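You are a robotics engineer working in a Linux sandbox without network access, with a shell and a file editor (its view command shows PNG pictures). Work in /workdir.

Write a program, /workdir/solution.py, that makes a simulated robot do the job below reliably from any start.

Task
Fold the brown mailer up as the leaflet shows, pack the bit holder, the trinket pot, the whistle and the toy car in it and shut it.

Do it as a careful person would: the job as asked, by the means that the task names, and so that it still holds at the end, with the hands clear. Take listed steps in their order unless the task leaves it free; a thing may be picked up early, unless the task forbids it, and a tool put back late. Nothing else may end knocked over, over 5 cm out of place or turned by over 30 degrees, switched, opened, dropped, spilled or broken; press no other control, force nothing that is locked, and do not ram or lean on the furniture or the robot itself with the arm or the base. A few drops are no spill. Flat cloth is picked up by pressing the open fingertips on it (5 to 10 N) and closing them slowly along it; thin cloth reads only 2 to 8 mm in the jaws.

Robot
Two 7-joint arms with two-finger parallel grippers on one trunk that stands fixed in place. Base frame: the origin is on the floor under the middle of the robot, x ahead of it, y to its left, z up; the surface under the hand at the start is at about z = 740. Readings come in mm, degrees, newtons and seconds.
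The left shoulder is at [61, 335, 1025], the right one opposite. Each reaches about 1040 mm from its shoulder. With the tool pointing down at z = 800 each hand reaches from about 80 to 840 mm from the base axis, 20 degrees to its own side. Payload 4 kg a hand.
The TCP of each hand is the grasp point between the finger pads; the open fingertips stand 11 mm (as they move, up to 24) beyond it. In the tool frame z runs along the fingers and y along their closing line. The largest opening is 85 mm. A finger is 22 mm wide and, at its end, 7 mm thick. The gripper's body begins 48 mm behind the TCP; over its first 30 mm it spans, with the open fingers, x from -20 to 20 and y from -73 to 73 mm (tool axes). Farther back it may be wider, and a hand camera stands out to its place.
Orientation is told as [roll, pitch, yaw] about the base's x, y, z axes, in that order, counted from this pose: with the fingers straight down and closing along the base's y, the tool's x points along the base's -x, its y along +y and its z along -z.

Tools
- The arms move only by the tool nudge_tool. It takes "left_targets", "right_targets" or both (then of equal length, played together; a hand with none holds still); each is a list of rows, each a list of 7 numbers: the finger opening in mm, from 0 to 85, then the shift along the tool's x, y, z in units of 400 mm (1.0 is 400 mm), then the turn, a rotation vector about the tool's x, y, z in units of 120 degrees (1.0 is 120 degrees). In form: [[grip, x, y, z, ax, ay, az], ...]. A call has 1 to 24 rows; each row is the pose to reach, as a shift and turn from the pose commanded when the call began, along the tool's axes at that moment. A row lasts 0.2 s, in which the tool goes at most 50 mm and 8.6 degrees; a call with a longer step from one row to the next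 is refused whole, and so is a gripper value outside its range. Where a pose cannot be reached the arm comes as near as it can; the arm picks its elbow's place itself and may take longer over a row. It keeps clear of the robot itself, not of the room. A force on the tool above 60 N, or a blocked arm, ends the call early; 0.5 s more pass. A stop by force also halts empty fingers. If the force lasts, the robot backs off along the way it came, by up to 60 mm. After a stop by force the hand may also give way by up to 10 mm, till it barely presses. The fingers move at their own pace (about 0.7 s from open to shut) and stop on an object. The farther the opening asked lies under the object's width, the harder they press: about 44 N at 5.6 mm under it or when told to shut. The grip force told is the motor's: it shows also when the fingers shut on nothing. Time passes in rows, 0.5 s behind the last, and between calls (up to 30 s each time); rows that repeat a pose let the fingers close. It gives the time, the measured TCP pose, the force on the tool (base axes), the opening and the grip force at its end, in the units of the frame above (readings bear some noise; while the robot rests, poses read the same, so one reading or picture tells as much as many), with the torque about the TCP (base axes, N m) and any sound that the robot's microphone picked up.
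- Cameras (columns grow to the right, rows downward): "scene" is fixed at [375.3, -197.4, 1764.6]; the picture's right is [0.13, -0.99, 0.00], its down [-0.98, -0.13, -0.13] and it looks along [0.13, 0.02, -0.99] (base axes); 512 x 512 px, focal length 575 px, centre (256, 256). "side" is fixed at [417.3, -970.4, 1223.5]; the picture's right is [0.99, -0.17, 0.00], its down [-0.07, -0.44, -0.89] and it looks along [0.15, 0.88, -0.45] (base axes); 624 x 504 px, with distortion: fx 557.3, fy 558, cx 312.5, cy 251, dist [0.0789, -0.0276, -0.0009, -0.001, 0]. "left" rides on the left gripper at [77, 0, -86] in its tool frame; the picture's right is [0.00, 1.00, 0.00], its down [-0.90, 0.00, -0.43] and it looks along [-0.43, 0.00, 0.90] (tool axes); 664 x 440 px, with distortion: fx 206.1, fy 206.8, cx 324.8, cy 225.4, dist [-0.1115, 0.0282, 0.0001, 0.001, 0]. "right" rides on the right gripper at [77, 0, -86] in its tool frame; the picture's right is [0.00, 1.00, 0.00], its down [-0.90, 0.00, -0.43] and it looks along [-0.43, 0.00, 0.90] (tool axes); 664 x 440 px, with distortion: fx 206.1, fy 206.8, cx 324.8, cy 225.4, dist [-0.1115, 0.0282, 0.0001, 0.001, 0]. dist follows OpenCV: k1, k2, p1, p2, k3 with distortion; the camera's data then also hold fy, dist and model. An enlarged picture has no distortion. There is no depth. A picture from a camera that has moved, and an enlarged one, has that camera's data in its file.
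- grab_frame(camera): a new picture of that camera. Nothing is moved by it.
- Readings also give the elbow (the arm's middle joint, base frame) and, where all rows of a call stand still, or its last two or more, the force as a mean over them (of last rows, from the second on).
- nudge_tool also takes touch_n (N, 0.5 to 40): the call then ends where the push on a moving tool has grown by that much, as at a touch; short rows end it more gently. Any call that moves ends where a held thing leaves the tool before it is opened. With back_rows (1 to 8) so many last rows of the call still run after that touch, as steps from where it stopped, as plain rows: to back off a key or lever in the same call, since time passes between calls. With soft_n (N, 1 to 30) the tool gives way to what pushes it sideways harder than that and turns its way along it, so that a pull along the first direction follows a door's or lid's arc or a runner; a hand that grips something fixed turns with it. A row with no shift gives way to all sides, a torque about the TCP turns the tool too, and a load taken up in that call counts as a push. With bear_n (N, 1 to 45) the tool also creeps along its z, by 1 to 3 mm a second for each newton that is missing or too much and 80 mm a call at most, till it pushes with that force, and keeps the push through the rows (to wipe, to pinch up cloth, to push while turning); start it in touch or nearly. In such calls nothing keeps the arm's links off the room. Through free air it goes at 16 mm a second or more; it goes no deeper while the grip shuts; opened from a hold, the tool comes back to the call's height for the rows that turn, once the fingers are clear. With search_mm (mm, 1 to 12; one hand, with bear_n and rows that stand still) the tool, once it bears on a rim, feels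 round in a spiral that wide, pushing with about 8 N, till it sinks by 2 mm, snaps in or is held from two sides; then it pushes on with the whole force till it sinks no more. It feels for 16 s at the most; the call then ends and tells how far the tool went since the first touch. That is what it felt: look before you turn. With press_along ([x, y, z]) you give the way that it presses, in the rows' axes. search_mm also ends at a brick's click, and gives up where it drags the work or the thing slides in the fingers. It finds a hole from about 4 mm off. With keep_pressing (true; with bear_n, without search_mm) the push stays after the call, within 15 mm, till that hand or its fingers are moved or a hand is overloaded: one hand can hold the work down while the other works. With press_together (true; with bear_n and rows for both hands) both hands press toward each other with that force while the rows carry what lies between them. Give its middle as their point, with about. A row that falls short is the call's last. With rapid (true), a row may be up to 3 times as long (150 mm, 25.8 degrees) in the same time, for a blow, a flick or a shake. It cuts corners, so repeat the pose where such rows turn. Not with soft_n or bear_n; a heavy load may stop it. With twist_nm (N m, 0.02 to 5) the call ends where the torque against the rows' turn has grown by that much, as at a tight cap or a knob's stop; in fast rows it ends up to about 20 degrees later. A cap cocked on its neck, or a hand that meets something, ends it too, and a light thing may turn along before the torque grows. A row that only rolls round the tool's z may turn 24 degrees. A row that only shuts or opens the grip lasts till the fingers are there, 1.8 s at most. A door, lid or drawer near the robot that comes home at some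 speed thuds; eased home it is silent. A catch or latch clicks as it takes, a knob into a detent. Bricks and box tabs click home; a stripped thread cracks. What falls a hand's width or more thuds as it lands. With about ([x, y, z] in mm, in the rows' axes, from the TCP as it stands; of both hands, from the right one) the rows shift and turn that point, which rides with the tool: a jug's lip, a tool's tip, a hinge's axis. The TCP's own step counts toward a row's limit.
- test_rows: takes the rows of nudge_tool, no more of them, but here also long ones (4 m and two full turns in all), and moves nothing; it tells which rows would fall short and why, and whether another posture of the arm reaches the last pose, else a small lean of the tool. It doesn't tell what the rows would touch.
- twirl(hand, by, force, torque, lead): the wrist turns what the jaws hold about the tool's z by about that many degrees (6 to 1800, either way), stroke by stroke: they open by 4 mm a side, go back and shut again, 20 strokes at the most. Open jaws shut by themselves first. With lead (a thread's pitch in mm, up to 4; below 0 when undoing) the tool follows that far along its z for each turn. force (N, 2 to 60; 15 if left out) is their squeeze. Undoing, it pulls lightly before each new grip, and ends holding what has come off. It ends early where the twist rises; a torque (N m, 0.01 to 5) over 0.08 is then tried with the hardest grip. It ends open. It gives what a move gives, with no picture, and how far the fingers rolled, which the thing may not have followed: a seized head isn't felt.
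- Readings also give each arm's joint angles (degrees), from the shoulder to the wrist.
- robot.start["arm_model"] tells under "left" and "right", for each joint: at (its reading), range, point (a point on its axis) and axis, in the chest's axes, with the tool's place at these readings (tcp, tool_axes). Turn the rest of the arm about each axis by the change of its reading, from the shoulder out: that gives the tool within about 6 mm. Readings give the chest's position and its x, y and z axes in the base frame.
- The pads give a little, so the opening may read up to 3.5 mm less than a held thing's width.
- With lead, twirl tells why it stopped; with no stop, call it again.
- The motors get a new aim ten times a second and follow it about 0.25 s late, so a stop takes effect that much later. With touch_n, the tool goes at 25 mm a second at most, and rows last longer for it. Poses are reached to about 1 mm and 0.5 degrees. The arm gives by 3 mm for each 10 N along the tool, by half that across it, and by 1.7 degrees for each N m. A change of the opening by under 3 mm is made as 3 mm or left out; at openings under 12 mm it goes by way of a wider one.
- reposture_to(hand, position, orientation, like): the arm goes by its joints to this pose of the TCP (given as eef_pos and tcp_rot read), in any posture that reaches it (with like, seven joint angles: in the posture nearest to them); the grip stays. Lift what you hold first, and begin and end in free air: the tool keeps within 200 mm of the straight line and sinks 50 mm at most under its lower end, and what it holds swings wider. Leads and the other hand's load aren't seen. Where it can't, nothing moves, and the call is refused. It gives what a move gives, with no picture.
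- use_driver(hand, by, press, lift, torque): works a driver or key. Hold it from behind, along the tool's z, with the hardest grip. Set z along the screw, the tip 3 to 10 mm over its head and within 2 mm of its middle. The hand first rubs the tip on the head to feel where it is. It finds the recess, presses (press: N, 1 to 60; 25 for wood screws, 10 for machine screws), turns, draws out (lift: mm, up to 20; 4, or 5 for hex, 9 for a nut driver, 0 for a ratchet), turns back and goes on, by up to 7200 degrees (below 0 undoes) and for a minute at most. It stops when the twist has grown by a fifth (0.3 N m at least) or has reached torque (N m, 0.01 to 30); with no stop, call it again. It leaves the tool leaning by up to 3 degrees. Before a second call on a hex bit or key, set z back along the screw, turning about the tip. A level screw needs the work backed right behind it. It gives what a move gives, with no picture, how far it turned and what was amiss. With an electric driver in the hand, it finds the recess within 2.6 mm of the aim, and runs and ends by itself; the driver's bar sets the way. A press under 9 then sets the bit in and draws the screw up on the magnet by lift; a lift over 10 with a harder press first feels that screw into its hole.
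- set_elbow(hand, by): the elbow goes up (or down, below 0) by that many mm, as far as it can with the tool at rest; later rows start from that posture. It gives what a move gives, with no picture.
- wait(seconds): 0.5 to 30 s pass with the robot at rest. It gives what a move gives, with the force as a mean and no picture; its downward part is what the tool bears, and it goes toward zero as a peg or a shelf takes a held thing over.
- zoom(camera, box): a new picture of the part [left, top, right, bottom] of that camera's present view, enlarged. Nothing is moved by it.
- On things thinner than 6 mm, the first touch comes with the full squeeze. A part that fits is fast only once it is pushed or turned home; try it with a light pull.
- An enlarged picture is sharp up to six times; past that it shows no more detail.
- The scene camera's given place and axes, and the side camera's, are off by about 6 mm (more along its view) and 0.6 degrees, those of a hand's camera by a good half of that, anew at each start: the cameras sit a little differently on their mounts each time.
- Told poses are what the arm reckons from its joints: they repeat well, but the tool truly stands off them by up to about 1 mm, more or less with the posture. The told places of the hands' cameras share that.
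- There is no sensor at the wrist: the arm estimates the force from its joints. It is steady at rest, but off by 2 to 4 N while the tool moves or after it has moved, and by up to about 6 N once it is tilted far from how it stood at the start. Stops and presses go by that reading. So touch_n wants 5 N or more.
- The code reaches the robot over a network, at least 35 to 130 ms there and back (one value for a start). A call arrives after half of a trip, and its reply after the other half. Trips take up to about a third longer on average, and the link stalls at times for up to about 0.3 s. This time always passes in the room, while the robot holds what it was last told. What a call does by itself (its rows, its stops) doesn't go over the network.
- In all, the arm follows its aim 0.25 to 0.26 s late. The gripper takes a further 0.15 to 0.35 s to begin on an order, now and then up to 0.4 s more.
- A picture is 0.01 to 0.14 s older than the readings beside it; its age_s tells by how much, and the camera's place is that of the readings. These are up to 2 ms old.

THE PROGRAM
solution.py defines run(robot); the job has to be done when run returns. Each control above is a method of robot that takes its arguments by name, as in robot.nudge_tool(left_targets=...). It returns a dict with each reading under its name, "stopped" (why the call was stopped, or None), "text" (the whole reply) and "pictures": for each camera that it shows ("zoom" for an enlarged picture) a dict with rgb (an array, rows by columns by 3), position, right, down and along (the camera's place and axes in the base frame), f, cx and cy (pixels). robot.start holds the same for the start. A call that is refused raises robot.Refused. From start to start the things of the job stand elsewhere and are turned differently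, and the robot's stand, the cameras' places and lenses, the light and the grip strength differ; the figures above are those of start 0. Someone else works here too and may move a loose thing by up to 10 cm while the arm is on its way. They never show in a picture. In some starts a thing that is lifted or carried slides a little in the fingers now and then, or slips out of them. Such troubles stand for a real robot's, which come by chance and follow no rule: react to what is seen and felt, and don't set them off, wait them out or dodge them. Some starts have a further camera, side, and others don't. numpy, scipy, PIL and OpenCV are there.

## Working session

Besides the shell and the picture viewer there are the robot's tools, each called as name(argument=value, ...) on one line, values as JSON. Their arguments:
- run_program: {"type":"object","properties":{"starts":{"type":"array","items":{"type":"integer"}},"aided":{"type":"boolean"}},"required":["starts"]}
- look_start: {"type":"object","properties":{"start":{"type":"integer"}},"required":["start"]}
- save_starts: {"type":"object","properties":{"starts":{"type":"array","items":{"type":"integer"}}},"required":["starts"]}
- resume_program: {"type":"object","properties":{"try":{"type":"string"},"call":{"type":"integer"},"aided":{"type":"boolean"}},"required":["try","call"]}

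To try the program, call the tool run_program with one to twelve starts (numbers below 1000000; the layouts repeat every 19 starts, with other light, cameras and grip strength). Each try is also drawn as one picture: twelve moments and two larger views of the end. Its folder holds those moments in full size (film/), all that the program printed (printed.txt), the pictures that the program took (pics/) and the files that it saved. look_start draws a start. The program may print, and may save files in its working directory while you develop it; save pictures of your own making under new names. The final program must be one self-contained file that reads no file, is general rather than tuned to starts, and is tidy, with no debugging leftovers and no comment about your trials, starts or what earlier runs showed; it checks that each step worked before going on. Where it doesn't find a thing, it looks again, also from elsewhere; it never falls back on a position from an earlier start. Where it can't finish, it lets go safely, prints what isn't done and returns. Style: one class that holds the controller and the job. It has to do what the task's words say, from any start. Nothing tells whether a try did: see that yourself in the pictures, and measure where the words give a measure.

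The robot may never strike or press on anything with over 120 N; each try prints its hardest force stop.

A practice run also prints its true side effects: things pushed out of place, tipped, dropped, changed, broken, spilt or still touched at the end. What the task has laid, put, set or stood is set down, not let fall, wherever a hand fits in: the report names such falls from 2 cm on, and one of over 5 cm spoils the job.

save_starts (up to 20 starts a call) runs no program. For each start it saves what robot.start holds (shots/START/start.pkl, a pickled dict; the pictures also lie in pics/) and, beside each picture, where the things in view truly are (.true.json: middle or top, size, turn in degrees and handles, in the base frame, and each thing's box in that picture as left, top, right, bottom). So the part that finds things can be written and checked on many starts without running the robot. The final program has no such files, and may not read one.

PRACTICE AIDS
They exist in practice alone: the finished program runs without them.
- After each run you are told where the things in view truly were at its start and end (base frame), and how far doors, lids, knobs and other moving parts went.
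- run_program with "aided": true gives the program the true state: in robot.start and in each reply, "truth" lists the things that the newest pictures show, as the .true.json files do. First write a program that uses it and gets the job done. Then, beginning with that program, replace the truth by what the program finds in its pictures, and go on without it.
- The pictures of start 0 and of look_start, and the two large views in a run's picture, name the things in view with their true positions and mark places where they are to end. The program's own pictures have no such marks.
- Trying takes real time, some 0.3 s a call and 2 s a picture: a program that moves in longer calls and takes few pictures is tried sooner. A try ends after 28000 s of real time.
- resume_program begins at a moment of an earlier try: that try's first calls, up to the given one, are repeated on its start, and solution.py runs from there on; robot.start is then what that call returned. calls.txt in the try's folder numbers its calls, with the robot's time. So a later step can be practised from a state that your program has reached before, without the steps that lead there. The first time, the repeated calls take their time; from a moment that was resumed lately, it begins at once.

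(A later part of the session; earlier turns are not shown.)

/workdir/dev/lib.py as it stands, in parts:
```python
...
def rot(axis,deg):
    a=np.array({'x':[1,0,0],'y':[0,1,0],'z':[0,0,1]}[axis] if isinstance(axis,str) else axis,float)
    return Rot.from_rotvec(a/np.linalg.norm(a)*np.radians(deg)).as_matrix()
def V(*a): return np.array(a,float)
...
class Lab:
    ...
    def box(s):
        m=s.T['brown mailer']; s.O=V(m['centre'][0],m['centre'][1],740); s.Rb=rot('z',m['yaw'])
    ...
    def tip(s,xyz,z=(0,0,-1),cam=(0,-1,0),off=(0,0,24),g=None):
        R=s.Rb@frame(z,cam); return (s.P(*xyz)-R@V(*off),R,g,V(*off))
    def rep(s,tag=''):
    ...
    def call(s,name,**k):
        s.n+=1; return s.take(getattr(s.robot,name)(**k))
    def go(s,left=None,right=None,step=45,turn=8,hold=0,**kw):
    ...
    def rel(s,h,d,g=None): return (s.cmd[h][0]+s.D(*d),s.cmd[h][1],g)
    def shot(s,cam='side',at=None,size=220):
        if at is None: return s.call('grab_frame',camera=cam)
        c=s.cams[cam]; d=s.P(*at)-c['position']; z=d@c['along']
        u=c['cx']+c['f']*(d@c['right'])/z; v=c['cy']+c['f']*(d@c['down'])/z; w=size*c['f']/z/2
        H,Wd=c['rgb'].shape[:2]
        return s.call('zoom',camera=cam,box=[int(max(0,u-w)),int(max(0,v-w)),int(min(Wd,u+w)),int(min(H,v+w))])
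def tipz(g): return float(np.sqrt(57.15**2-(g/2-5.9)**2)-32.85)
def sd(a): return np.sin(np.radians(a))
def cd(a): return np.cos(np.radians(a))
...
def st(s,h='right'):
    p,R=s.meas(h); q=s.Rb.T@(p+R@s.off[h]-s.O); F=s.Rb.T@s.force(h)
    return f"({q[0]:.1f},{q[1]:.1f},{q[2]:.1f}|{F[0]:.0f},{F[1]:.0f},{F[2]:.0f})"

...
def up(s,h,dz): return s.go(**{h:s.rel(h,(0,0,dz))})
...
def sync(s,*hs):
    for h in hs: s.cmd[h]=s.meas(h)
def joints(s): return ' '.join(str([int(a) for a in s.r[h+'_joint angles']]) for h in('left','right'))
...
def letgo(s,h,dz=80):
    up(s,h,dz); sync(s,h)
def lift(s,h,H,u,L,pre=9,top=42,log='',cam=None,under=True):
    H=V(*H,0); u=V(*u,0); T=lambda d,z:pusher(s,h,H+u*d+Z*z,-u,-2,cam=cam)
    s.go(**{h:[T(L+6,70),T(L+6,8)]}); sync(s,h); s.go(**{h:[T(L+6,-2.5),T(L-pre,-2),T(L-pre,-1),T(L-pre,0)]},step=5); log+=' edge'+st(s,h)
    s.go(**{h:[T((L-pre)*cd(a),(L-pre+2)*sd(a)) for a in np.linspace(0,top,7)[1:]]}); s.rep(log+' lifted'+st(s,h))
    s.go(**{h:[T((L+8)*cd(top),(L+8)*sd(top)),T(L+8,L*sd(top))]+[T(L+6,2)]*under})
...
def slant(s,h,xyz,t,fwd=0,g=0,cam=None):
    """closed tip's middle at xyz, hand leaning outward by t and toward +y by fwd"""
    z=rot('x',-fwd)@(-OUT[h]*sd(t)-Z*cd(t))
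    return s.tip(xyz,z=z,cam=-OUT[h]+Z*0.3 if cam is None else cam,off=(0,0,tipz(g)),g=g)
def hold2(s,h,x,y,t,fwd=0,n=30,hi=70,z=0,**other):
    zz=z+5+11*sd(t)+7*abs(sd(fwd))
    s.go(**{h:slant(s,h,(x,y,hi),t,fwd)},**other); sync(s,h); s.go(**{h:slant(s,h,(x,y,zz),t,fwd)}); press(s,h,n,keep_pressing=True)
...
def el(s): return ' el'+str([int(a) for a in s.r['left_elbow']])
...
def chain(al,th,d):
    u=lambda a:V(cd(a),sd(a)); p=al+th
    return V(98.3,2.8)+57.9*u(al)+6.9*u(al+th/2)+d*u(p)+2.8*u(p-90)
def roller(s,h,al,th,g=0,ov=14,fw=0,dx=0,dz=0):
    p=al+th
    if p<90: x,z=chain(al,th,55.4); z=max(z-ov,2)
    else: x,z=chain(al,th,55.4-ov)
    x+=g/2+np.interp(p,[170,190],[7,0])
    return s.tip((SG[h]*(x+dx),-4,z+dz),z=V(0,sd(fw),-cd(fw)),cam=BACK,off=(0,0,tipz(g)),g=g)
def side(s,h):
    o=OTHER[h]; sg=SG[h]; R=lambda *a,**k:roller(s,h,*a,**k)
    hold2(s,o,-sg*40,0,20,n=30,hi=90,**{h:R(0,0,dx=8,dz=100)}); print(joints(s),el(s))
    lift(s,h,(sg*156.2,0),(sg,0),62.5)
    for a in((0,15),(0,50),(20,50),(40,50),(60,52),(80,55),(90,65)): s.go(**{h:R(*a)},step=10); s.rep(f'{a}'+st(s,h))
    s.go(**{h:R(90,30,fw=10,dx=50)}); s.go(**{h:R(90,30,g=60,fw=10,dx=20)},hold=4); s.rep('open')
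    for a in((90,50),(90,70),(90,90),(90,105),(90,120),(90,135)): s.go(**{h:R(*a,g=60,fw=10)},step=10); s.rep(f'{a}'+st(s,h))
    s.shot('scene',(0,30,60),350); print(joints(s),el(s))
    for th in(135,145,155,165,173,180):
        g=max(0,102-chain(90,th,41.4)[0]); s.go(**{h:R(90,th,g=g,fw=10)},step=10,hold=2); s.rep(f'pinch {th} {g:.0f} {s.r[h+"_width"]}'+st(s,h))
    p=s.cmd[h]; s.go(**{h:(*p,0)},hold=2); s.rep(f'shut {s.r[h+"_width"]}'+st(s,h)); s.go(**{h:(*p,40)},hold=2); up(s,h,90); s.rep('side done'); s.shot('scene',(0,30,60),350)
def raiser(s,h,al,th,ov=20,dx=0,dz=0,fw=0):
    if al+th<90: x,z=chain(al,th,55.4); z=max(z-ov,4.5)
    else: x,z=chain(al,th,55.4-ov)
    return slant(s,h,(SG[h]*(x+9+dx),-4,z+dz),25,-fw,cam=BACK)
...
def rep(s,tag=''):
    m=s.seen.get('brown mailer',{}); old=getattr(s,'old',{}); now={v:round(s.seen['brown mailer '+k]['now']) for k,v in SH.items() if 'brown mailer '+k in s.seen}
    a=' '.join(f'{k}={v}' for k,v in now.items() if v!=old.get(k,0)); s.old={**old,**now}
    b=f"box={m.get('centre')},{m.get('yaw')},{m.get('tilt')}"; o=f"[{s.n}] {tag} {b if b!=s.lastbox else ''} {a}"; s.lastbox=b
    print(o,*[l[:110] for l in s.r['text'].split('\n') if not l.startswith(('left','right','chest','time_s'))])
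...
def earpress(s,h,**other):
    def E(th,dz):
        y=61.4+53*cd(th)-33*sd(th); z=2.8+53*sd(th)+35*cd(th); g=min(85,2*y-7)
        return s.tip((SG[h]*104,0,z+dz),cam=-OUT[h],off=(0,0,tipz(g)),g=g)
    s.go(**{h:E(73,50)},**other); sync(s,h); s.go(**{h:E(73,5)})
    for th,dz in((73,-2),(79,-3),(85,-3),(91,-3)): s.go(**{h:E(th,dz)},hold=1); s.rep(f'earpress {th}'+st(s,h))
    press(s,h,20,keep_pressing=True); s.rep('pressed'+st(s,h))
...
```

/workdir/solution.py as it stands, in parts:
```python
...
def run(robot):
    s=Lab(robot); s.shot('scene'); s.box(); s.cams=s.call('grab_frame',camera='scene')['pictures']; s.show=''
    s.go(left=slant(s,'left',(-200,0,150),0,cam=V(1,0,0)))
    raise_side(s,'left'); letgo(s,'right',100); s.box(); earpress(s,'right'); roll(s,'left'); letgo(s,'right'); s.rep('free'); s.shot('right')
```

View /workdir/runs/036_start11/film.png

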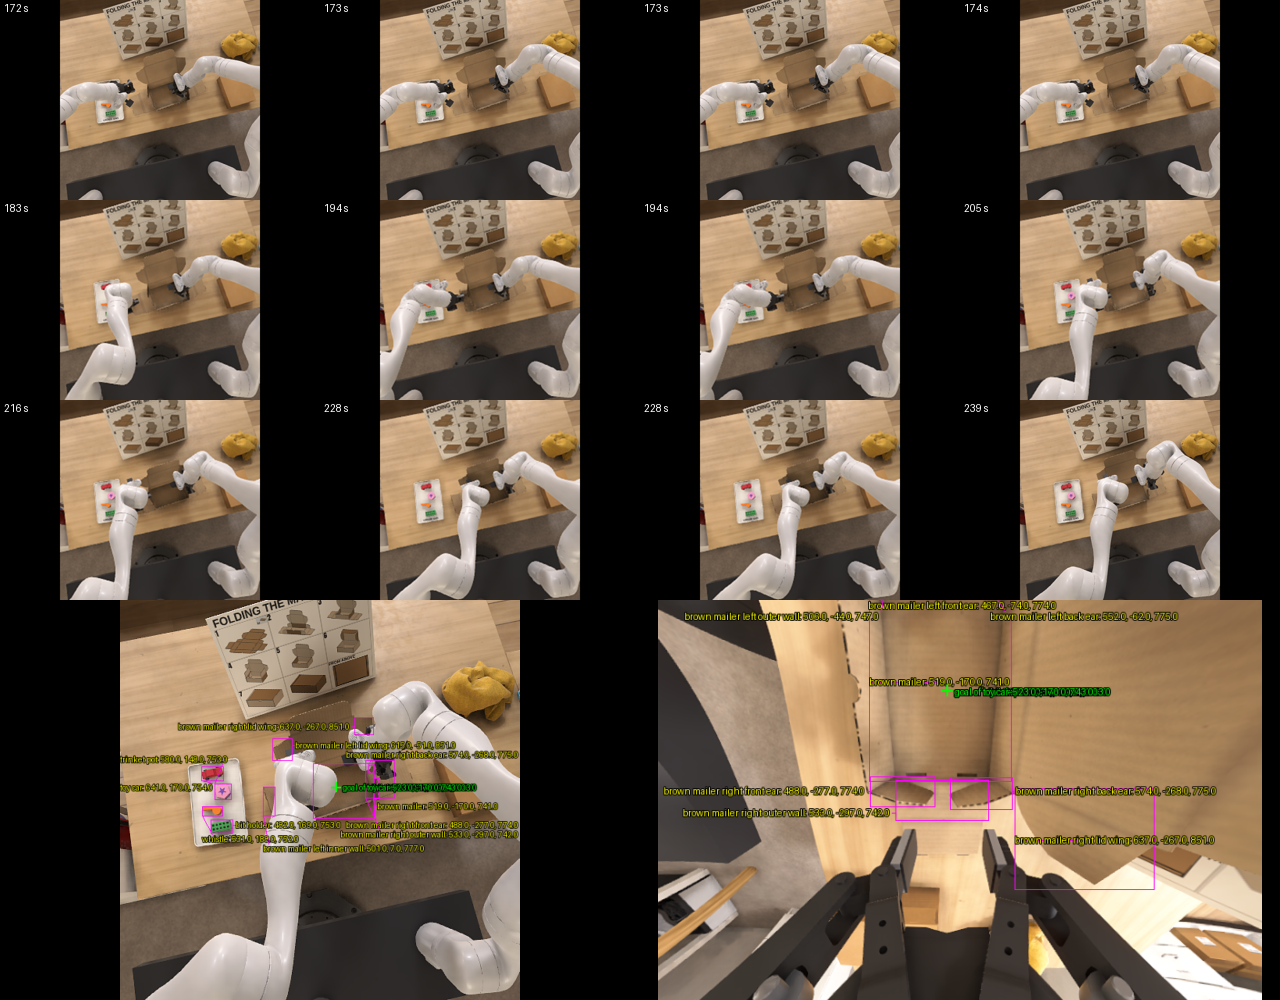

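```bash
cd /workdir; cat >> dev/lib.py <<'EOF'
def raise_side(s,h):
    o=OTHER[h]; sg=SG[h]; R=lambda *a,**k:roller(s,h,*a,**k); U=lambda *a,**k:raiser(s,h,*a,**k)
    hold2(s,o,-sg*40,0,20,n=30,hi=90,**{h:R(0,0,dx=8,dz=100)}); print(joints(s),el(s))
    lift(s,h,(sg*156.2,0),(sg,0),62.5,top=48,under=False)
    s.go(**{h:[U(0,15,dx=6,dz=40),U(0,15,dx=6)]})
    s.go(**{h:[U(*a) for a in((0,25),(0,38),(0,50),(10,50),(20,50),(40,50),(60,52),(80,55),(95,58),(105,58))]},step=10); s.rep('raised'+st(s,h)); s.call('wait',seconds=3)
    s.go(**{h:[U(80,55,dz=3),U(50,45,dx=5),U(30,45,dx=20,dz=20)]}); s.rep('open')
def straddle(s,h,x,z,g=60,fw=10):
    """inner finger's inner tip edge at x,z"""
    return s.tip((SG[h]*(x+g/2),-4,z),z=V(0,sd(fw),-cd(fw)),cam=BACK,off=(0,0,tipz(g)),g=g)
def roll(s,h):
    R=lambda *a,**k:roller(s,h,*a,**k); S=lambda *a,**k:straddle(s,h,*a,**k)
    s.go(**{h:S(185,85)},hold=1)
    s.go(**{h:[S(150,88),S(120,95),S(95,98),S(72,96),S(62,83),S(54,69)]},step=12); s.rep('over'+st(s,h))
    for a in((90,105),(90,120),(90,135)): s.go(**{h:R(*a,g=60,fw=10)},step=10); s.rep(f'{a}'+st(s,h))
    print(joints(s),el(s)); s.shot(h)
    for th in(135,145,155,165,173,180):
        g=max(0,102-chain(90,th,41.4)[0]); s.go(**{h:R(90,th,g=g,fw=10)},step=10,hold=2); s.rep(f'pinch {th} {g:.0f} {s.r[h+"_width"]}'+st(s,h))
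    p=s.cmd[h]; s.go(**{h:(*p,0)},hold=2); s.rep(f'shut {s.r[h+"_width"]}'+st(s,h)); s.shot(h); s.go(**{h:(*p,40)},hold=2); up(s,h,90); s.rep('side done'); s.shot(h)
EOF
cat > dev/e11.py <<'EOF'
def run(robot):
    s=Lab(robot); s.shot('scene'); s.box(); s.cams=s.call('grab_frame',camera='scene')['pictures']; s.show=''
    s.go(left=slant(s,'left',(-200,0,150),0,cam=V(1,0,0)))
    raise_side(s,'left'); letgo(s,'right',100); s.box(); earpress(s,'right'); roll(s,'left'); letgo(s,'right'); s.rep('free'); s.shot('right')
EOF
cat dev/lib.py dev/e11.py > solution.py
```

```text
(no output)
```

resume_program(try="032_start11", call=72, aided=true)

```text
start 11: the program ran to its end; ended at 237 s after 43 calls; force stops 0; side effects: none; picture: runs/037_start11/film.png
truly, at the start (base frame, mm): brown mailer middle [428.0, -128.0, 741.0], turned -88.0 degrees; bit holder middle [482.0, 169.0, 753.0], turned -90.0 degrees; brown mailer inside top [432.0, -128.0, 743.0], turned -88.0 degrees; trinket pot middle [580.0, 148.0, 753.0], turned -83.0 degrees; whistle middle [531.0, 188.0, 752.0], turned -98.0 degrees; toy car middle [641.0, 170.0, 754.0], turned -87.0 degrees; order tray middle [556.0, 170.0, 746.0], turned -93.0 degrees; brown mailer right back ear middle [522.0, -246.0, 741.0], turned to 0.0 degrees (shut 90.0, open 0.0); brown mailer right outer wall middle [433.0, -255.0, 741.0], turned to 0.0 degrees (shut 90.0, open 0.0); brown mailer right wall top middle [435.0, -287.0, 741.0], turned to 0.0 degrees (shut 90.0, open 0.0); brown mailer back wall middle [518.0, -124.0, 741.0], turned to -0.0 degrees (shut 90.0, open 0.0); brown mailer right inner wall middle [436.0, -319.0, 741.0], turned to 0.0 degrees (shut 90.0, open 0.0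); brown mailer right lid wing middle [613.0, -228.0, 741.0], turned to 0.0 degrees (shut 90.0, open 0.0); brown mailer left inner wall middle [419.0, 64.0, 741.0], turned to 0.0 degrees (shut 90.0, open 0.0); brown mailer lid middle [607.0, -120.0, 741.0], turned to -0.0 degrees (shut 90.0, open 0.0); brown mailer right front ear middle [344.0, -254.0, 741.0], turned to 0.0 degrees (shut 90.0, open 0.0)
truly, at the end (base frame, mm): brown mailer middle [522.0, -170.0, 741.0], turned -83.0 degrees; bit holder middle [482.0, 169.0, 753.0], turned -90.0 degrees; brown mailer inside top [526.0, -169.0, 743.0], turned -83.0 degrees; trinket pot middle [580.0, 148.0, 753.0], turned -83.0 degrees; whistle middle [531.0, 188.0, 752.0], turned -98.0 degrees; toy car middle [641.0, 170.0, 754.0], turned -87.0 degrees; brown mailer left inner wall middle [508.0, -59.0, 807.0], turned to 78.0 degrees (shut 90.0, open 0.0); brown mailer left wall top middle [505.0, -35.0, 790.0], turned to 21.3 degrees (shut 90.0, open 0.0); brown mailer left front ear middle [468.0, -75.0, 774.0], turned to 77.1 degrees (shut 90.0, open 0.0); brown mailer left back ear middle [553.0, -63.0, 775.0], turned to 75.3 degrees (shut 90.0, open 0.0); brown mailer left outer wall middle [508.0, -54.0, 764.0], turned to 51.3 degrees (shut 90.0, open 0.0); brown mailer right lid wing middle [641.0, -265.0, 851.0], turned to 1.1 degrees (shut 90.0, open 0.0); brown mailer left lid wing middle [615.0, -49.0, 851.0], turned to 0.3 degrees (shut 90.0, open 0.0); brown mailer right back ear middle [577.0, -267.0, 775.0], turned to 72.9 degrees (shut 90.0, open 0.0); brown mailer right front ear middle [492.0, -277.0, 774.0], turned to 73.9 degrees (shut 90.0, open 0.0); brown mailer right outer wall middle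 [537.0, -296.0, 742.0], turned to 0.7 degrees (shut 90.0, open 0.0)
truly, parts that move: brown mailer right back ear turns from 90 (shut) to 0 (open) degrees: 0 at the start, 0 to 73.7 on the way, 72.9 at the end; brown mailer right outer wall turns from 90 (shut) to 0 (open) degrees: 0 at the start, 0 to 0.7 on the way, 0.7 at the end; brown mailer right wall top turns from 90 (shut) to 0 (open) degrees: 0 at the start, 0 to 0 on the way, 0 at the end; brown mailer back wall turns from 90 (shut) to 0 (open) degrees: -0 at the start, -0 to 92.2 on the way, 92.2 at the end; brown mailer right inner wall turns from 90 (shut) to 0 (open) degrees: 0 at the start, 0 to 0 on the way, -0 at the end; brown mailer right lid wing turns from 90 (shut) to 0 (open) degrees: 0 at the start, 0 to 1.1 on the way, 1.1 at the end; brown mailer left inner wall turns from 90 (shut) to 0 (open) degrees: 0 at the start, 0 to 137.7 on the way, 78 at the end; brown mailer lid turns from 90 (shut) to 0 (open) degrees: -0 at the start, -14.2 to -0 on the way, -14.2 at the end
[56, 41, 42, 90, -31, 60, -12] [-17, 50, -29, 98, 4, 37, 90]  el[221, 96, 1335]
[9]  edge(-216.9,1.3,-0.3|-11,-2,4) lifted(-198.1,1.2,42.5|-9,-1,4) box=[522.0, -170.0, 741.0],-83.0,0 B=72 F=74 LBe=71 RBe=74 RFe=75 Lt=15 Li=33
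[13] raised(-54.6,-3.3,76.4|-2,-0,2)  B=68 F=72 LBe=89 LFe=89 Lo=88 Lt=17 Li=65
[15] open  LFe=76 Lo=47 Lt=6 Li=35
[19] earpress 73(104.5,-0.4,61.7|-1,0,2)  RBe=73 RFe=74 Rw=1
[20] earpress 79(104.3,-0.1,59.8|-1,0,4)  F=79 Lo=44
[21] earpress 85(104.3,0.2,57.1|-1,1,5)  B=80 RFe=75 Lo=38
[22] earpress 91(104.3,0.5,54.3|0,1,7)  B=86 Lo=37
[23] pressed(104.3,0.7,47.0|-0,-1,20) box=[522.0, -170.0, 742.0],-83.0,0 B=92 F=92
[25] over(-84.6,-2.8,68.9|-3,-0,4) box=[522.0, -170.0, 741.0],-83.0,0 LBe=90 LFe=90 Lo=90 Lt=17 Li=73
[26] (90, 105)(-82.2,-3.6,57.1|-3,0,2)  Li=88
[27] (90, 120)(-84.6,-3.3,47.6|-0,-1,5)  RBe=74 Li=99
[28] (90, 135)(-90.8,-3.5,36.9|-0,0,4)  Lt=18 Li=113
[65, 53, 35, 79, -27, 49, -33] [-5, 41, -19, 97, 18, 44, 74]  el[208, 21, 1270]
[30] pinch 135 41 41.6(-80.0,-4.4,36.0|0,1,-1)  Lt=15 Li=116
[31] pinch 145 36 37.1(-83.5,-3.7,30.0|1,-1,1)  Li=126
[32] pinch 155 30 30.4(-87.1,-3.3,25.6|-0,-0,1)  Lt=16 Li=134
[33] pinch 165 24 25.3(-87.7,-3.7,22.7|4,2,1)  Lt=18 Li=138
[34] pinch 173 18 22.7(-88.4,-3.8,21.7|7,2,2)  Lt=22 Li=136
[35] pinch 180 13 17.6(-91.3,-3.7,20.2|6,3,0)  Lo=91 Lt=35 Li=131
[36] shut 12.2(-93.9,-3.6,19.0|3,0,1)  Lt=48 Li=127
[39] side done box=[522.0, -170.0, 742.0],-83.0,0 Lo=90 Lt=37 Li=120 Ro=1
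[42] free box=[522.0, -170.0, 741.0],-83.0,0 LBe=75 RBe=73 LFe=77 RFe=74 Lo=51 Lt=21 Li=78
```

```bash
cd /workdir; cat > dev/e12.py <<'EOF'
def run(robot):
    s=Lab(robot); s.O=V(522,-170,740); s.Rb=rot('z',-83); s.show=''; h='left'; s.grip[h]=13; s.off[h]=V(0,0,24); s.carry=1
    for i in range(4): s.go(left=s.rel(h,(0,0,-3)),hold=1); s.rep(f'down {s.r["left_width"]} {s.r["left_gripper_force"]}'+st(s,h))
    s.go(left=s.rel(h,(0,0,0),g=0),hold=1); s.rep(f'shut {s.r["left_width"]} {s.r["left_gripper_force"]}'+st(s,h))
    for i in range(4): s.go(left=s.rel(h,(0,0,-2.5)),hold=1); s.rep(f'down {s.r["left_width"]} {s.r["left_gripper_force"]}'+st(s,h))
    s.shot(h); s.carry=0; s.go(left=s.rel(h,(0,0,0),g=40),hold=2); s.rep('open'); up(s,h,90); s.rep('side done'); s.shot(h)
EOF
cat dev/lib.py dev/e12.py > solution.py; sed -n 104,110p runs/037_start11/calls.txt
```

```text
104 226.3 s nudge_tool
105 227.5 s nudge_tool
106 228.7 s nudge_tool
107 230.6 s nudge_tool
108 232.2 s nudge_tool
109 232.4 s grab_frame
110 234.2 s nudge_tool
```

resume_program(try="037_start11", call=107, aided=true)

```text
start 11: the program ran to its end; ended at 244 s after 13 calls; force stops 0; side effects: order box right front ear is still touched; order box right back ear is still touched; picture: runs/038_start11/film.png
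truly, at the start (base frame, mm): brown mailer middle [428.0, -128.0, 741.0], turned -88.0 degrees; bit holder middle [482.0, 169.0, 753.0], turned -90.0 degrees; brown mailer inside top [432.0, -128.0, 743.0], turned -88.0 degrees; trinket pot middle [580.0, 148.0, 753.0], turned -83.0 degrees; whistle middle [531.0, 188.0, 752.0], turned -98.0 degrees; toy car middle [641.0, 170.0, 754.0], turned -87.0 degrees; order tray middle [556.0, 170.0, 746.0], turned -93.0 degrees; brown mailer right back ear middle [522.0, -246.0, 741.0], turned to 0.0 degrees (shut 90.0, open 0.0); brown mailer right outer wall middle [433.0, -255.0, 741.0], turned to 0.0 degrees (shut 90.0, open 0.0); brown mailer right wall top middle [435.0, -287.0, 741.0], turned to 0.0 degrees (shut 90.0, open 0.0); brown mailer back wall middle [518.0, -124.0, 741.0], turned to -0.0 degrees (shut 90.0, open 0.0); brown mailer right inner wall middle [436.0, -319.0, 741.0], turned to 0.0 degrees (shut 90.0, open 0.0); brown mailer right lid wing middle [613.0, -228.0, 741.0], turned to 0.0 degrees (shut 90.0, open 0.0); brown mailer left inner wall middle [419.0, 64.0, 741.0], turned to 0.0 degrees (shut 90.0, open 0.0); brown mailer lid middle [607.0, -120.0, 741.0], turned to -0.0 degrees (shut 90.0, open 0.0); brown mailer right front ear middle [344.0, -254.0, 741.0], turned to 0.0 degrees (shut 90.0, open 0.0)
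truly, at the end (base frame, mm): brown mailer middle [522.0, -170.0, 742.0], turned -83.0 degrees; bit holder middle [482.0, 169.0, 753.0], turned -90.0 degrees; brown mailer inside top [526.0, -169.0, 744.0], turned -83.0 degrees; trinket pot middle [580.0, 148.0, 753.0], turned -83.0 degrees; whistle middle [531.0, 188.0, 752.0], turned -98.0 degrees; toy car middle [641.0, 170.0, 754.0], turned -87.0 degrees; brown mailer left wall top middle [510.0, -75.0, 803.0], turned to 47.4 degrees (shut 90.0, open 0.0); brown mailer right back ear middle [569.0, -268.0, 768.0], turned to 73.4 degrees (shut 90.0, open 0.0); brown mailer right front ear middle [500.0, -275.0, 768.0], turned to 75.1 degrees (shut 90.0, open 0.0); brown mailer right outer wall middle [537.0, -296.0, 742.0], turned to 0.4 degrees (shut 90.0, open 0.0); brown mailer left inner wall middle [512.0, -85.0, 778.0], turned to 115.9 degrees (shut 90.0, open 0.0); brown mailer left lid wing middle [581.0, -54.0, 860.0], turned to 0.3 degrees (shut 90.0, open 0.0); brown mailer left outer wall middle [510.0, -72.0, 772.0], turned to 89.9 degrees (shut 90.0, open 0.0); brown mailer right wall top middle [541.0, -328.0, 742.0], turned to 0.0 degrees (shut 90.0, open 0.0); brown mailer right lid wing middle [608.0, -269.0, 859.0], turned to 1.1 degrees (shut 90.0, open 0.0); brown mailer left front ear middle [477.0, -80.0, 769.0], turned to 89.6 degrees (shut 90.0, open 0.0)
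truly, parts that move: brown mailer right back ear turns from 90 (shut) to 0 (open) degrees: 0 at the start, 0 to 73.7 on the way, 73.4 at the end; brown mailer right outer wall turns from 90 (shut) to 0 (open) degrees: 0 at the start, 0 to 0.4 on the way, 0.4 at the end; brown mailer right wall top turns from 90 (shut) to 0 (open) degrees: 0 at the start, 0 to 0 on the way, 0 at the end; brown mailer back wall turns from 90 (shut) to 0 (open) degrees: -0 at the start, -0 to 92.2 on the way, 92.2 at the end; brown mailer right inner wall turns from 90 (shut) to 0 (open) degrees: 0 at the start, 0 to 0 on the way, -0 at the end; brown mailer right lid wing turns from 90 (shut) to 0 (open) degrees: 0 at the start, 0 to 1.1 on the way, 1.1 at the end; brown mailer left inner wall turns from 90 (shut) to 0 (open) degrees: 0 at the start, 0 to 137.7 on the way, 115.9 at the end; brown mailer lid turns from 90 (shut) to 0 (open) degrees: -0 at the start, -14.2 to -0 on the way, -14.2 at the end
[1] down 16.3 8.0(-92.0,-4.0,19.5|4,1,4) box=[522.0, -170.0, 741.0],-83.0,0 LBe=90 RBe=74 LFe=90 RFe=75 Rw=1 Lo=90 Lt=40 Li=129
[2] down 15.4 6.0(-92.4,-3.7,19.0|2,-2,9)  Lt=43 Li=127
[3] down 14.4 4.2(-93.0,-3.2,14.9|2,0,9)  Lt=46 Li=126
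STOP 4 stopped in row 2 (left hand): the held thing left the tool; the commanded pose is now the measured one
[4] down 14.1 2.8(-93.1,-3.3,10.5|2,0,-1) box=[522.0, -170.0, 742.0],-83.0,0 Lt=50 Li=124 stopped in row 2 (left hand): the held thing left the tool; the commanded pose is now the measured one
[5] shut 9.3 25.8(-95.1,-3.4,10.3|-3,-1,0) box=[522.0, -170.0, 741.0],-83.0,0 Lt=56 Li=123
[6] down 9.3 25.7(-95.2,-3.4,10.3|-4,-1,4)  Lt=57 Li=122
[7] down 9.3 26.3(-95.1,-3.4,10.2|-6,-3,9)  Lt=58
[8] down 9.3 26.1(-95.1,-3.3,10.2|-7,-4,12)  Li=121
[9] down 9.3 25.8(-95.1,-3.3,10.2|-8,-5,17)  
[11] open  RBe=73 Lt=49 Li=118
[12] side done box=[522.0, -170.0, 742.0],-83.0,0 Lt=48 Li=116
```

```bash
cd /workdir; cat > dev/e12.py <<'EOF'
def run(robot):
    s=Lab(robot); s.O=V(522,-170,740); s.Rb=rot('z',-83); s.show=''; h='left'; s.grip[h]=0; s.off[h]=V(0,0,24)
    S=lambda x,z:straddle(s,h,x,z,g=0)
    s.go(left=[S(95,85),S(95,72)],hold=2); sync(s,h)
    for x,z in((95,69),(94,66),(93,63),(92,60),(91,57),(90,54),(89,51)): s.go(left=S(x,z),hold=1); s.rep(f'down {s.r["left_width"]}'+st(s,h))
    s.shot(h); up(s,h,60); s.rep('side done'); letgo(s,'right'); s.rep('free'); s.shot(h)
EOF
cat dev/lib.py dev/e12.py > solution.py; tail -3 runs/038_start11/calls.txt
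```

```text
118 243.1 s nudge_tool
119 244.3 s nudge_tool
120 244.4 s grab_frame
```

resume_program(try="038_start11", call=120, aided=true)

```text
start 11: the program ran to its end; ended at 257 s after 12 calls; force stops 0; side effects: none; picture: runs/039_start11/film.png
truly, at the start (base frame, mm): brown mailer middle [428.0, -128.0, 741.0], turned -88.0 degrees; bit holder middle [482.0, 169.0, 753.0], turned -90.0 degrees; brown mailer inside top [432.0, -128.0, 743.0], turned -88.0 degrees; trinket pot middle [580.0, 148.0, 753.0], turned -83.0 degrees; whistle middle [531.0, 188.0, 752.0], turned -98.0 degrees; toy car middle [641.0, 170.0, 754.0], turned -87.0 degrees; order tray middle [556.0, 170.0, 746.0], turned -93.0 degrees; brown mailer right back ear middle [522.0, -246.0, 741.0], turned to 0.0 degrees (shut 90.0, open 0.0); brown mailer right outer wall middle [433.0, -255.0, 741.0], turned to 0.0 degrees (shut 90.0, open 0.0); brown mailer right wall top middle [435.0, -287.0, 741.0], turned to 0.0 degrees (shut 90.0, open 0.0); brown mailer back wall middle [518.0, -124.0, 741.0], turned to -0.0 degrees (shut 90.0, open 0.0); brown mailer right inner wall middle [436.0, -319.0, 741.0], turned to 0.0 degrees (shut 90.0, open 0.0); brown mailer right lid wing middle [613.0, -228.0, 741.0], turned to 0.0 degrees (shut 90.0, open 0.0); brown mailer left inner wall middle [419.0, 64.0, 741.0], turned to 0.0 degrees (shut 90.0, open 0.0); brown mailer lid middle [607.0, -120.0, 741.0], turned to -0.0 degrees (shut 90.0, open 0.0); brown mailer right front ear middle [344.0, -254.0, 741.0], turned to 0.0 degrees (shut 90.0, open 0.0)
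truly, at the end (base frame, mm): brown mailer middle [522.0, -170.0, 741.0], turned -83.0 degrees; bit holder middle [482.0, 169.0, 753.0], turned -90.0 degrees; brown mailer inside top [525.0, -169.0, 743.0], turned -83.0 degrees; trinket pot middle [580.0, 148.0, 753.0], turned -83.0 degrees; whistle middle [531.0, 188.0, 752.0], turned -98.0 degrees; toy car middle [641.0, 170.0, 754.0], turned -87.0 degrees; brown mailer left inner wall middle [509.0, -63.0, 802.0], turned to 78.0 degrees (shut 90.0, open 0.0); brown mailer left wall top middle [505.0, -36.0, 790.0], turned to 33.4 degrees (shut 90.0, open 0.0); brown mailer left front ear middle [468.0, -75.0, 774.0], turned to 77.2 degrees (shut 90.0, open 0.0); brown mailer right lid wing middle [640.0, -265.0, 851.0], turned to 1.1 degrees (shut 90.0, open 0.0); brown mailer left back ear middle [552.0, -64.0, 775.0], turned to 75.4 degrees (shut 90.0, open 0.0); brown mailer right back ear middle [577.0, -267.0, 775.0], turned to 73.1 degrees (shut 90.0, open 0.0); brown mailer right front ear middle [492.0, -277.0, 774.0], turned to 74.3 degrees (shut 90.0, open 0.0); brown mailer left outer wall middle [508.0, -54.0, 764.0], turned to 51.4 degrees (shut 90.0, open 0.0); brown mailer left lid wing middle [614.0, -50.0, 851.0], turned to 0.3 degrees (shut 90.0, open 0.0); brown mailer right outer wall middle [537.0, -297.0, 742.0], turned to 0.6 degrees (shut 90.0, open 0.0)
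truly, parts that move: brown mailer right back ear turns from 90 (shut) to 0 (open) degrees: 0 at the start, 0 to 73.6 on the way, 73.1 at the end; brown mailer right outer wall turns from 90 (shut) to 0 (open) degrees: 0 at the start, 0 to 0.6 on the way, 0.6 at the end; brown mailer right wall top turns from 90 (shut) to 0 (open) degrees: 0 at the start, 0 to 0 on the way, 0 at the end; brown mailer back wall turns from 90 (shut) to 0 (open) degrees: -0 at the start, -0 to -0 on the way, -0 at the end; brown mailer right inner wall turns from 90 (shut) to 0 (open) degrees: 0 at the start, 0 to 0 on the way, -0 at the end; brown mailer right lid wing turns from 90 (shut) to 0 (open) degrees: 0 at the start, 0 to 1.1 on the way, 1.1 at the end; brown mailer left inner wall turns from 90 (shut) to 0 (open) degrees: 0 at the start, 0 to 131.2 on the way, 78 at the end; brown mailer lid turns from 90 (shut) to 0 (open) degrees: -0 at the start, -14.2 to -0 on the way, -14.2 at the end
[2] down 0.0(-94.7,-3.6,69.2|-1,0,0) box=[522.0, -170.0, 742.0],-83.0,0 RBe=73 RFe=75 Rw=1 Lo=89 Lt=45 Li=111 Ro=1
[3] down 0.0(-93.4,-3.7,67.0|-1,-1,2) box=[522.0, -170.0, 741.0],-83.0,0 Li=109
[4] down 0.0(-93.3,-3.6,66.4|-3,-1,6)  Li=107
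[5] down 0.0(-93.2,-3.5,66.0|-5,-4,10)  Lt=46 Li=103
[6] down 0.0(-92.2,-3.6,65.2|-6,-4,14)  Lt=51 Li=100
[7] down 0.0(-90.4,-3.6,64.5|-6,-4,17)  Lo=90 Lt=58 Li=99
[8] down 0.0(-89.5,-3.3,63.5|-7,-6,22)  Lt=65 Li=95
[10] side done box=[522.0, -170.0, 742.0],-83.0,0 Lo=89 Lt=47 Li=89
[11] free box=[522.0, -170.0, 741.0],-83.0,0 RFe=74 lid=-14 Lo=51 Lt=33 Li=78
```

```bash
cd /workdir; cat >> dev/lib.py <<'EOF'
def roll(s,h,fw=36):
    def S(x,z,g): return s.tip((SG[h]*x,18,z),z=V(0,sd(fw),-cd(fw)),cam=BACK,off=(0,0,tipz(g)),g=g)
    w=lambda:f' {s.r[h+"_width"]} {s.r[h+"_gripper_force"]}'+st(s,h)
    s.go(**{h:S(212,92,54)},hold=1); sync(s,h)
    s.go(**{h:[S(x+27,z+6,54) for x,z in((150,88),(120,95),(95,98),(72,96),(62,83),(54,69),(52,57),(55,46),(60,36))]},step=12); s.rep('over'+w()); print(joints(s),el(s))
    s.go(**{h:[S(90,38,54),S(90,36,30)]},hold=2); s.rep('pinch'+w())
    s.go(**{h:[S(94,33,30),S(94,33,18)]},hold=2); s.rep('pinch'+w())
    for z in(27,22,18,14,10,6): s.go(**{h:S(94,z,18)},hold=1); s.rep('down'+w())
    s.go(**{h:(*s.cmd[h],12)},hold=2); s.rep('shut'+w()); s.shot(h)
    s.go(**{h:(*s.cmd[h],30)},hold=2); up(s,h,90); s.rep('side done')
EOF
cat > dev/e12.py <<'EOF'
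def run(robot):
    s=Lab(robot); s.O=V(522,-170,740); s.Rb=rot('z',-83); s.show=''; h='left'; s.off[h]=V(0,0,24)
    roll(s,h); letgo(s,'right'); s.rep('free'); s.shot('right')
EOF
cat dev/lib.py dev/e12.py > solution.py; sed -n 92,97p runs/037_start11/calls.txt
```

```text
92 208.6 s nudge_tool
93 210.5 s nudge_tool
94 211.5 s nudge_tool
95 214.1 s nudge_tool
96 215.8 s nudge_tool
97 219.4 s nudge_tool
```

resume_program(try="037_start11", call=95, aided=true)

```text
start 11: the program ran to its end; ended at 238 s after 17 calls; force stops 0; side effects: none; picture: runs/040_start11/film.png
truly, at the start (base frame, mm): brown mailer middle [428.0, -128.0, 741.0], turned -88.0 degrees; bit holder middle [482.0, 169.0, 753.0], turned -90.0 degrees; brown mailer inside top [432.0, -128.0, 743.0], turned -88.0 degrees; trinket pot middle [580.0, 148.0, 753.0], turned -83.0 degrees; whistle middle [531.0, 188.0, 752.0], turned -98.0 degrees; toy car middle [641.0, 170.0, 754.0], turned -87.0 degrees; order tray middle [556.0, 170.0, 746.0], turned -93.0 degrees; brown mailer right back ear middle [522.0, -246.0, 741.0], turned to 0.0 degrees (shut 90.0, open 0.0); brown mailer right outer wall middle [433.0, -255.0, 741.0], turned to 0.0 degrees (shut 90.0, open 0.0); brown mailer right wall top middle [435.0, -287.0, 741.0], turned to 0.0 degrees (shut 90.0, open 0.0); brown mailer back wall middle [518.0, -124.0, 741.0], turned to -0.0 degrees (shut 90.0, open 0.0); brown mailer right inner wall middle [436.0, -319.0, 741.0], turned to 0.0 degrees (shut 90.0, open 0.0); brown mailer right lid wing middle [613.0, -228.0, 741.0], turned to 0.0 degrees (shut 90.0, open 0.0); brown mailer left inner wall middle [419.0, 64.0, 741.0], turned to 0.0 degrees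 (shut 90.0, open 0.0); brown mailer lid middle [607.0, -120.0, 741.0], turned to -0.0 degrees (shut 90.0, open 0.0); brown mailer right front ear middle [344.0, -254.0, 741.0], turned to 0.0 degrees (shut 90.0, open 0.0)
truly, at the end (base frame, mm): brown mailer middle [517.0, -169.0, 741.0], turned -84.0 degrees; bit holder middle [482.0, 169.0, 753.0], turned -90.0 degrees; brown mailer inside top [521.0, -168.0, 743.0], turned -84.0 degrees; trinket pot middle [580.0, 148.0, 753.0], turned -83.0 degrees; whistle middle [531.0, 188.0, 752.0], turned -98.0 degrees; toy car middle [641.0, 170.0, 754.0], turned -87.0 degrees; brown mailer left inner wall middle [506.0, -57.0, 807.0], turned to 77.7 degrees (shut 90.0, open 0.0); brown mailer left wall top middle [504.0, -33.0, 790.0], turned to 22.1 degrees (shut 90.0, open 0.0); brown mailer left back ear middle [551.0, -63.0, 775.0], turned to 75.1 degrees (shut 90.0, open 0.0); brown mailer left front ear middle [466.0, -72.0, 774.0], turned to 76.9 degrees (shut 90.0, open 0.0); brown mailer left outer wall middle [506.0, -52.0, 764.0], turned to 50.9 degrees (shut 90.0, open 0.0); brown mailer left lid wing middle [614.0, -50.0, 850.0], turned to 0.3 degrees (shut 90.0, open 0.0); brown mailer right lid wing middle [635.0, -266.0, 851.0], turned to 1.0 degrees (shut 90.0, open 0.0); brown mailer right back ear middle [571.0, -267.0, 775.0], turned to 71.9 degrees (shut 90.0, open 0.0); brown mailer right front ear middle [486.0, -275.0, 774.0], turned to 73.5 degrees (shut 90.0, open 0.0); brown mailer right outer wall middle [530.0, -295.0, 742.0], turned to 0.6 degrees (shut 90.0, open 0.0)
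truly, parts that move: brown mailer right back ear turns from 90 (shut) to 0 (open) degrees: 0 at the start, 0 to 73.6 on the way, 71.9 at the end; brown mailer right outer wall turns from 90 (shut) to 0 (open) degrees: 0 at the start, 0 to 4.4 on the way, 0.6 at the end; brown mailer right wall top turns from 90 (shut) to 0 (open) degrees: 0 at the start, 0 to 0.1 on the way, 0.1 at the end; brown mailer back wall turns from 90 (shut) to 0 (open) degrees: -0 at the start, -0 to 92.2 on the way, 92.2 at the end; brown mailer right inner wall turns from 90 (shut) to 0 (open) degrees: 0 at the start, 0 to 0 on the way, -0 at the end; brown mailer right lid wing turns from 90 (shut) to 0 (open) degrees: 0 at the start, 0 to 1.1 on the way, 1 at the end; brown mailer left inner wall turns from 90 (shut) to 0 (open) degrees: 0 at the start, 0 to 136.8 on the way, 77.7 at the end; brown mailer lid turns from 90 (shut) to 0 (open) degrees: -0 at the start, -14.2 to -0 on the way, -14.2 at the end
[2] over 54.1 0.7(-86.2,17.6,42.6|-1,1,2) box=[522.0, -170.0, 741.0],-83.0,0 LBe=90 RBe=74 LFe=90 RFe=75 Rw=1 Lo=90 Lt=18 Li=112
[89, 63, 58, 93, -37, 27, -36] [-5, 41, -19, 97, 18, 44, 74]  el[73, -47, 1211]
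[3] pinch 30.4 1.3(-89.0,16.8,35.1|1,0,-0)  Lt=17 Li=133
[4] pinch 21.1 7.4(-90.3,16.7,33.5|4,-1,0) box=[522.0, -169.0, 741.0],-83.0,0 RBe=72 Lt=20 Li=137
[5] down 20.5 5.7(-90.8,16.7,33.1|-0,-4,10)  Lt=23 Li=136
[6] down 19.8 5.8(-90.9,17.8,29.5|0,-3,11)  Lt=27 Li=134
[7] down 19.5 5.3(-90.9,18.4,24.6|1,-0,10)  Lt=32 Li=132
[8] down 19.2 3.9(-91.3,18.9,19.7|-0,0,9)  Lt=35 Li=130
[10] down 18.9 2.8(-91.6,18.2,13.9|2,1,6)  Lt=40 Li=128
[11] down 18.9 2.5(-91.9,18.2,13.1|0,-1,12)  Lt=41
[12] shut 16.0 12.5(-92.5,18.2,12.9|1,-1,11)  Lt=44 Li=127
[15] side done box=[520.0, -166.0, 749.0],-83.0,4 LBe=88 RBe=73 LFe=88 Lo=52 Lt=22 Li=79 Ro=4
[16] free box=[517.0, -169.0, 741.0],-84.0,0 LBe=75 RBe=72 LFe=77 RFe=74 Lo=51 Li=78 Ro=1
```

```bash
cd /workdir; cat >> dev/lib.py <<'EOF'
def ridge(s,h):
    S=lambda x,z:straddle(s,h,x,z,g=0)
    s.go(**{h:S(190,82)},hold=1); sync(s,h)
    s.go(**{h:[S(150,82),S(120,80),S(106,79)]},step=12); s.rep('up'+st(s,h))
    for x,z in((99,76),(94,72),(91,67),(89,62),(87,56),(86,50)): s.go(**{h:S(x,z)},hold=1); s.rep('ridge'+st(s,h))
    s.call('wait',seconds=4); s.go(**{h:[S(92,66),S(100,85),S(130,110)]},step=15); s.rep('off')
def roll(s,h,fw=10):
    def S(x,z,g): return s.tip((SG[h]*x,-4,z),z=V(0,sd(fw),-cd(fw)),cam=BACK,off=(0,0,tipz(g)),g=g)
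    w=lambda:f' {s.r[h+"_width"]} {s.r[h+"_gripper_force"]}'+st(s,h)
    s.go(**{h:[S(190,110,54),S(190,90,54)]},hold=1)
    s.go(**{h:[S(x+27,z,54) for x,z in((120,92),(95,95),(72,90),(60,80),(54,69),(52,57),(55,46),(60,36))]},step=12); s.rep('over'+w())
    s.go(**{h:[S(90,32,54),S(90,30,30)]},hold=2); s.rep('pinch'+w())
    s.go(**{h:[S(94,25,30),S(94,25,18)]},hold=2); s.rep('pinch'+w())
    s.go(**{h:S(95,20,18)},hold=1); s.rep('down'+w())
    s.go(**{h:S(95,20,12)},hold=2); s.rep('shut'+w())
    s.go(**{h:S(95,15,12)},hold=2); s.rep('down'+w())
    s.go(**{h:(*s.cmd[h],50)},hold=2); s.rep('open'); s.shot(h); up(s,h,90); s.rep('side done')
EOF
cat > dev/e12.py <<'EOF'
def run(robot):
    s=Lab(robot); s.O=V(522,-170,740); s.Rb=rot('z',-83); s.show=''; h='left'; s.off[h]=V(0,0,24)
    ridge(s,h); roll(s,h); letgo(s,'right'); s.rep('free'); s.shot('right')
EOF
cat dev/lib.py dev/e12.py > solution.py
```

```text
(no output)
```

resume_program(try="037_start11", call=95, aided=true)

```text
start 11: the program ran to its end; ended at 250 s after 23 calls; force stops 0; side effects: none; picture: runs/041_start11/film.png
truly, at the start (base frame, mm): brown mailer middle [428.0, -128.0, 741.0], turned -88.0 degrees; bit holder middle [482.0, 169.0, 753.0], turned -90.0 degrees; brown mailer inside top [432.0, -128.0, 743.0], turned -88.0 degrees; trinket pot middle [580.0, 148.0, 753.0], turned -83.0 degrees; whistle middle [531.0, 188.0, 752.0], turned -98.0 degrees; toy car middle [641.0, 170.0, 754.0], turned -87.0 degrees; order tray middle [556.0, 170.0, 746.0], turned -93.0 degrees; brown mailer right back ear middle [522.0, -246.0, 741.0], turned to 0.0 degrees (shut 90.0, open 0.0); brown mailer right outer wall middle [433.0, -255.0, 741.0], turned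 to 0.0 degrees (shut 90.0, open 0.0); brown mailer right wall top middle [435.0, -287.0, 741.0], turned to 0.0 degrees (shut 90.0, open 0.0); brown mailer back wall middle [518.0, -124.0, 741.0], turned to -0.0 degrees (shut 90.0, open 0.0); brown mailer right inner wall middle [436.0, -319.0, 741.0], turned to 0.0 degrees (shut 90.0, open 0.0); brown mailer right lid wing middle [613.0, -228.0, 741.0], turned to 0.0 degrees (shut 90.0, open 0.0); brown mailer left inner wall middle [419.0, 64.0, 741.0], turned to 0.0 degrees (shut 90.0, open 0.0); brown mailer lid middle [607.0, -120.0, 741.0], turned to -0.0 degrees (shut 90.0, open 0.0); brown mailer right front ear middle [344.0, -254.0, 741.0], turned to 0.0 degrees (shut 90.0, open 0.0)
truly, at the end (base frame, mm): brown mailer middle [518.0, -169.0, 741.0], turned -84.0 degrees; bit holder middle [482.0, 169.0, 753.0], turned -90.0 degrees; brown mailer inside top [522.0, -169.0, 743.0], turned -84.0 degrees; trinket pot middle [580.0, 148.0, 753.0], turned -83.0 degrees; whistle middle [531.0, 188.0, 752.0], turned -98.0 degrees; toy car middle [641.0, 170.0, 754.0], turned -87.0 degrees; brown mailer left inner wall middle [505.0, -56.0, 809.0], turned to 77.9 degrees (shut 90.0, open 0.0); brown mailer left wall top middle [503.0, -34.0, 790.0], turned to 16.9 degrees (shut 90.0, open 0.0); brown mailer left front ear middle [465.0, -73.0, 774.0], turned to 77.0 degrees (shut 90.0, open 0.0); brown mailer right lid wing middle [636.0, -265.0, 851.0], turned to 1.0 degrees (shut 90.0, open 0.0); brown mailer left back ear middle [550.0, -63.0, 775.0], turned to 75.2 degrees (shut 90.0, open 0.0); brown mailer left outer wall middle [505.0, -53.0, 764.0], turned to 51.2 degrees (shut 90.0, open 0.0); brown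 mailer right back ear middle [573.0, -268.0, 775.0], turned to 71.3 degrees (shut 90.0, open 0.0); brown mailer right front ear middle [487.0, -276.0, 774.0], turned to 73.2 degrees (shut 90.0, open 0.0); brown mailer left lid wing middle [612.0, -50.0, 851.0], turned to 0.3 degrees (shut 90.0, open 0.0); brown mailer right outer wall middle [532.0, -296.0, 742.0], turned to 0.8 degrees (shut 90.0, open 0.0)
truly, parts that move: brown mailer right back ear turns from 90 (shut) to 0 (open) degrees: 0 at the start, 0 to 73.6 on the way, 71.3 at the end; brown mailer right outer wall turns from 90 (shut) to 0 (open) degrees: 0 at the start, 0 to 1.4 on the way, 0.8 at the end; brown mailer right wall top turns from 90 (shut) to 0 (open) degrees: 0 at the start, 0 to 0 on the way, 0 at the end; brown mailer back wall turns from 90 (shut) to 0 (open) degrees: -0 at the start, -0 to 92.2 on the way, 92.2 at the end; brown mailer right inner wall turns from 90 (shut) to 0 (open) degrees: 0 at the start, 0 to 0 on the way, -0 at the end; brown mailer right lid wing turns from 90 (shut) to 0 (open) degrees: 0 at the start, 0 to 1.1 on the way, 1 at the end; brown mailer left inner wall turns from 90 (shut) to 0 (open) degrees: 0 at the start, 0 to 135 on the way, 77.9 at the end; brown mailer lid turns from 90 (shut) to 0 (open) degrees: -0 at the start, -0 to -0 on the way, -0 at the end
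[2] up(-106.2,-3.8,79.8|-4,-1,2) box=[522.0, -170.0, 741.0],-83.0,0 LBe=89 RBe=73 LFe=89 RFe=75 Rw=1 Lo=74 Lt=11 Li=51
[3] ridge(-99.3,-3.9,77.6|-2,-1,3)  Lo=78 Lt=12 Li=57
[4] ridge(-93.6,-4.0,74.4|-2,-1,4)  Lo=81 Lt=15 Li=65
[5] ridge(-90.9,-4.0,70.2|-2,-1,6)  Lo=82 Lt=17 Li=76
[6] ridge(-88.2,-3.9,66.9|-2,-0,8)  Lo=84 Li=87
[7] ridge(-86.2,-4.0,64.6|-3,-3,12)  LBe=90 RBe=74 Lo=86 Lt=18 Li=96
[8] ridge(-81.5,-3.5,58.3|1,-0,11)  LFe=90 Lo=88 Li=116
[10] off box=[522.0, -170.0, 742.0],-83.0,0 Lo=82 Lt=14 Li=111
[12] over 54.4 1.6(-86.3,-4.1,37.0|2,1,2) box=[522.0, -170.0, 741.0],-83.0,0 LBe=89 LFe=89 Lo=84 Lt=13 Li=118
[13] pinch 37.8 16.7(-84.2,-4.7,36.0|5,-1,6) box=[522.0, -169.0, 741.0],-83.0,0 LBe=90 RBe=73 LFe=90 RFe=74 Lo=87 Lt=3 Li=131
[15] pinch 20.5 6.1(-91.1,-4.7,26.6|4,1,1) box=[522.0, -168.0, 741.0],-83.0,0 RBe=72 Lo=90 Lt=25 Li=135
[16] down 19.5 4.2(-91.6,-4.6,26.0|2,-1,8)  Lt=27 Li=134
[17] shut 17.3 14.3(-92.8,-4.6,24.6|1,-1,7)  Lo=91 Lt=34 Li=132
[18] down 15.7 10.7(-93.7,-4.6,23.7|-2,-3,14)  Lo=90 Lt=39 Li=129
[19] open box=[522.0, -168.0, 743.0],-83.0,1 Lo=89 Lt=29 Li=120 Ro=1
[21] side done box=[522.0, -168.0, 744.0],-83.0,1 Lt=28 Li=117
[22] free box=[518.0, -169.0, 741.0],-84.0,0 LBe=75 RBe=71 LFe=77 RFe=73 Lo=51 Lt=17 Li=78
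```

```bash
cd /workdir; cat >> dev/lib.py <<'EOF'
def ridge(s,h):
    S=lambda x,z:straddle(s,h,x,z,g=0)
    s.go(**{h:S(190,82)},hold=1); sync(s,h)
    s.go(**{h:[S(150,82),S(120,80),S(108,78),S(105,72)]},step=12); s.rep('up'+st(s,h))
    for x,z in((104,66),(99,63),(94,59),(90,54),(87,49),(85,44)): s.go(**{h:S(x,z)},hold=1); s.rep('ridge'+st(s,h))
    s.call('wait',seconds=4); s.go(**{h:[S(92,66),S(100,85),S(130,110)]},step=15); s.rep('off')
EOF
cat dev/lib.py dev/e12.py > solution.py
```

```text
(no output)
```

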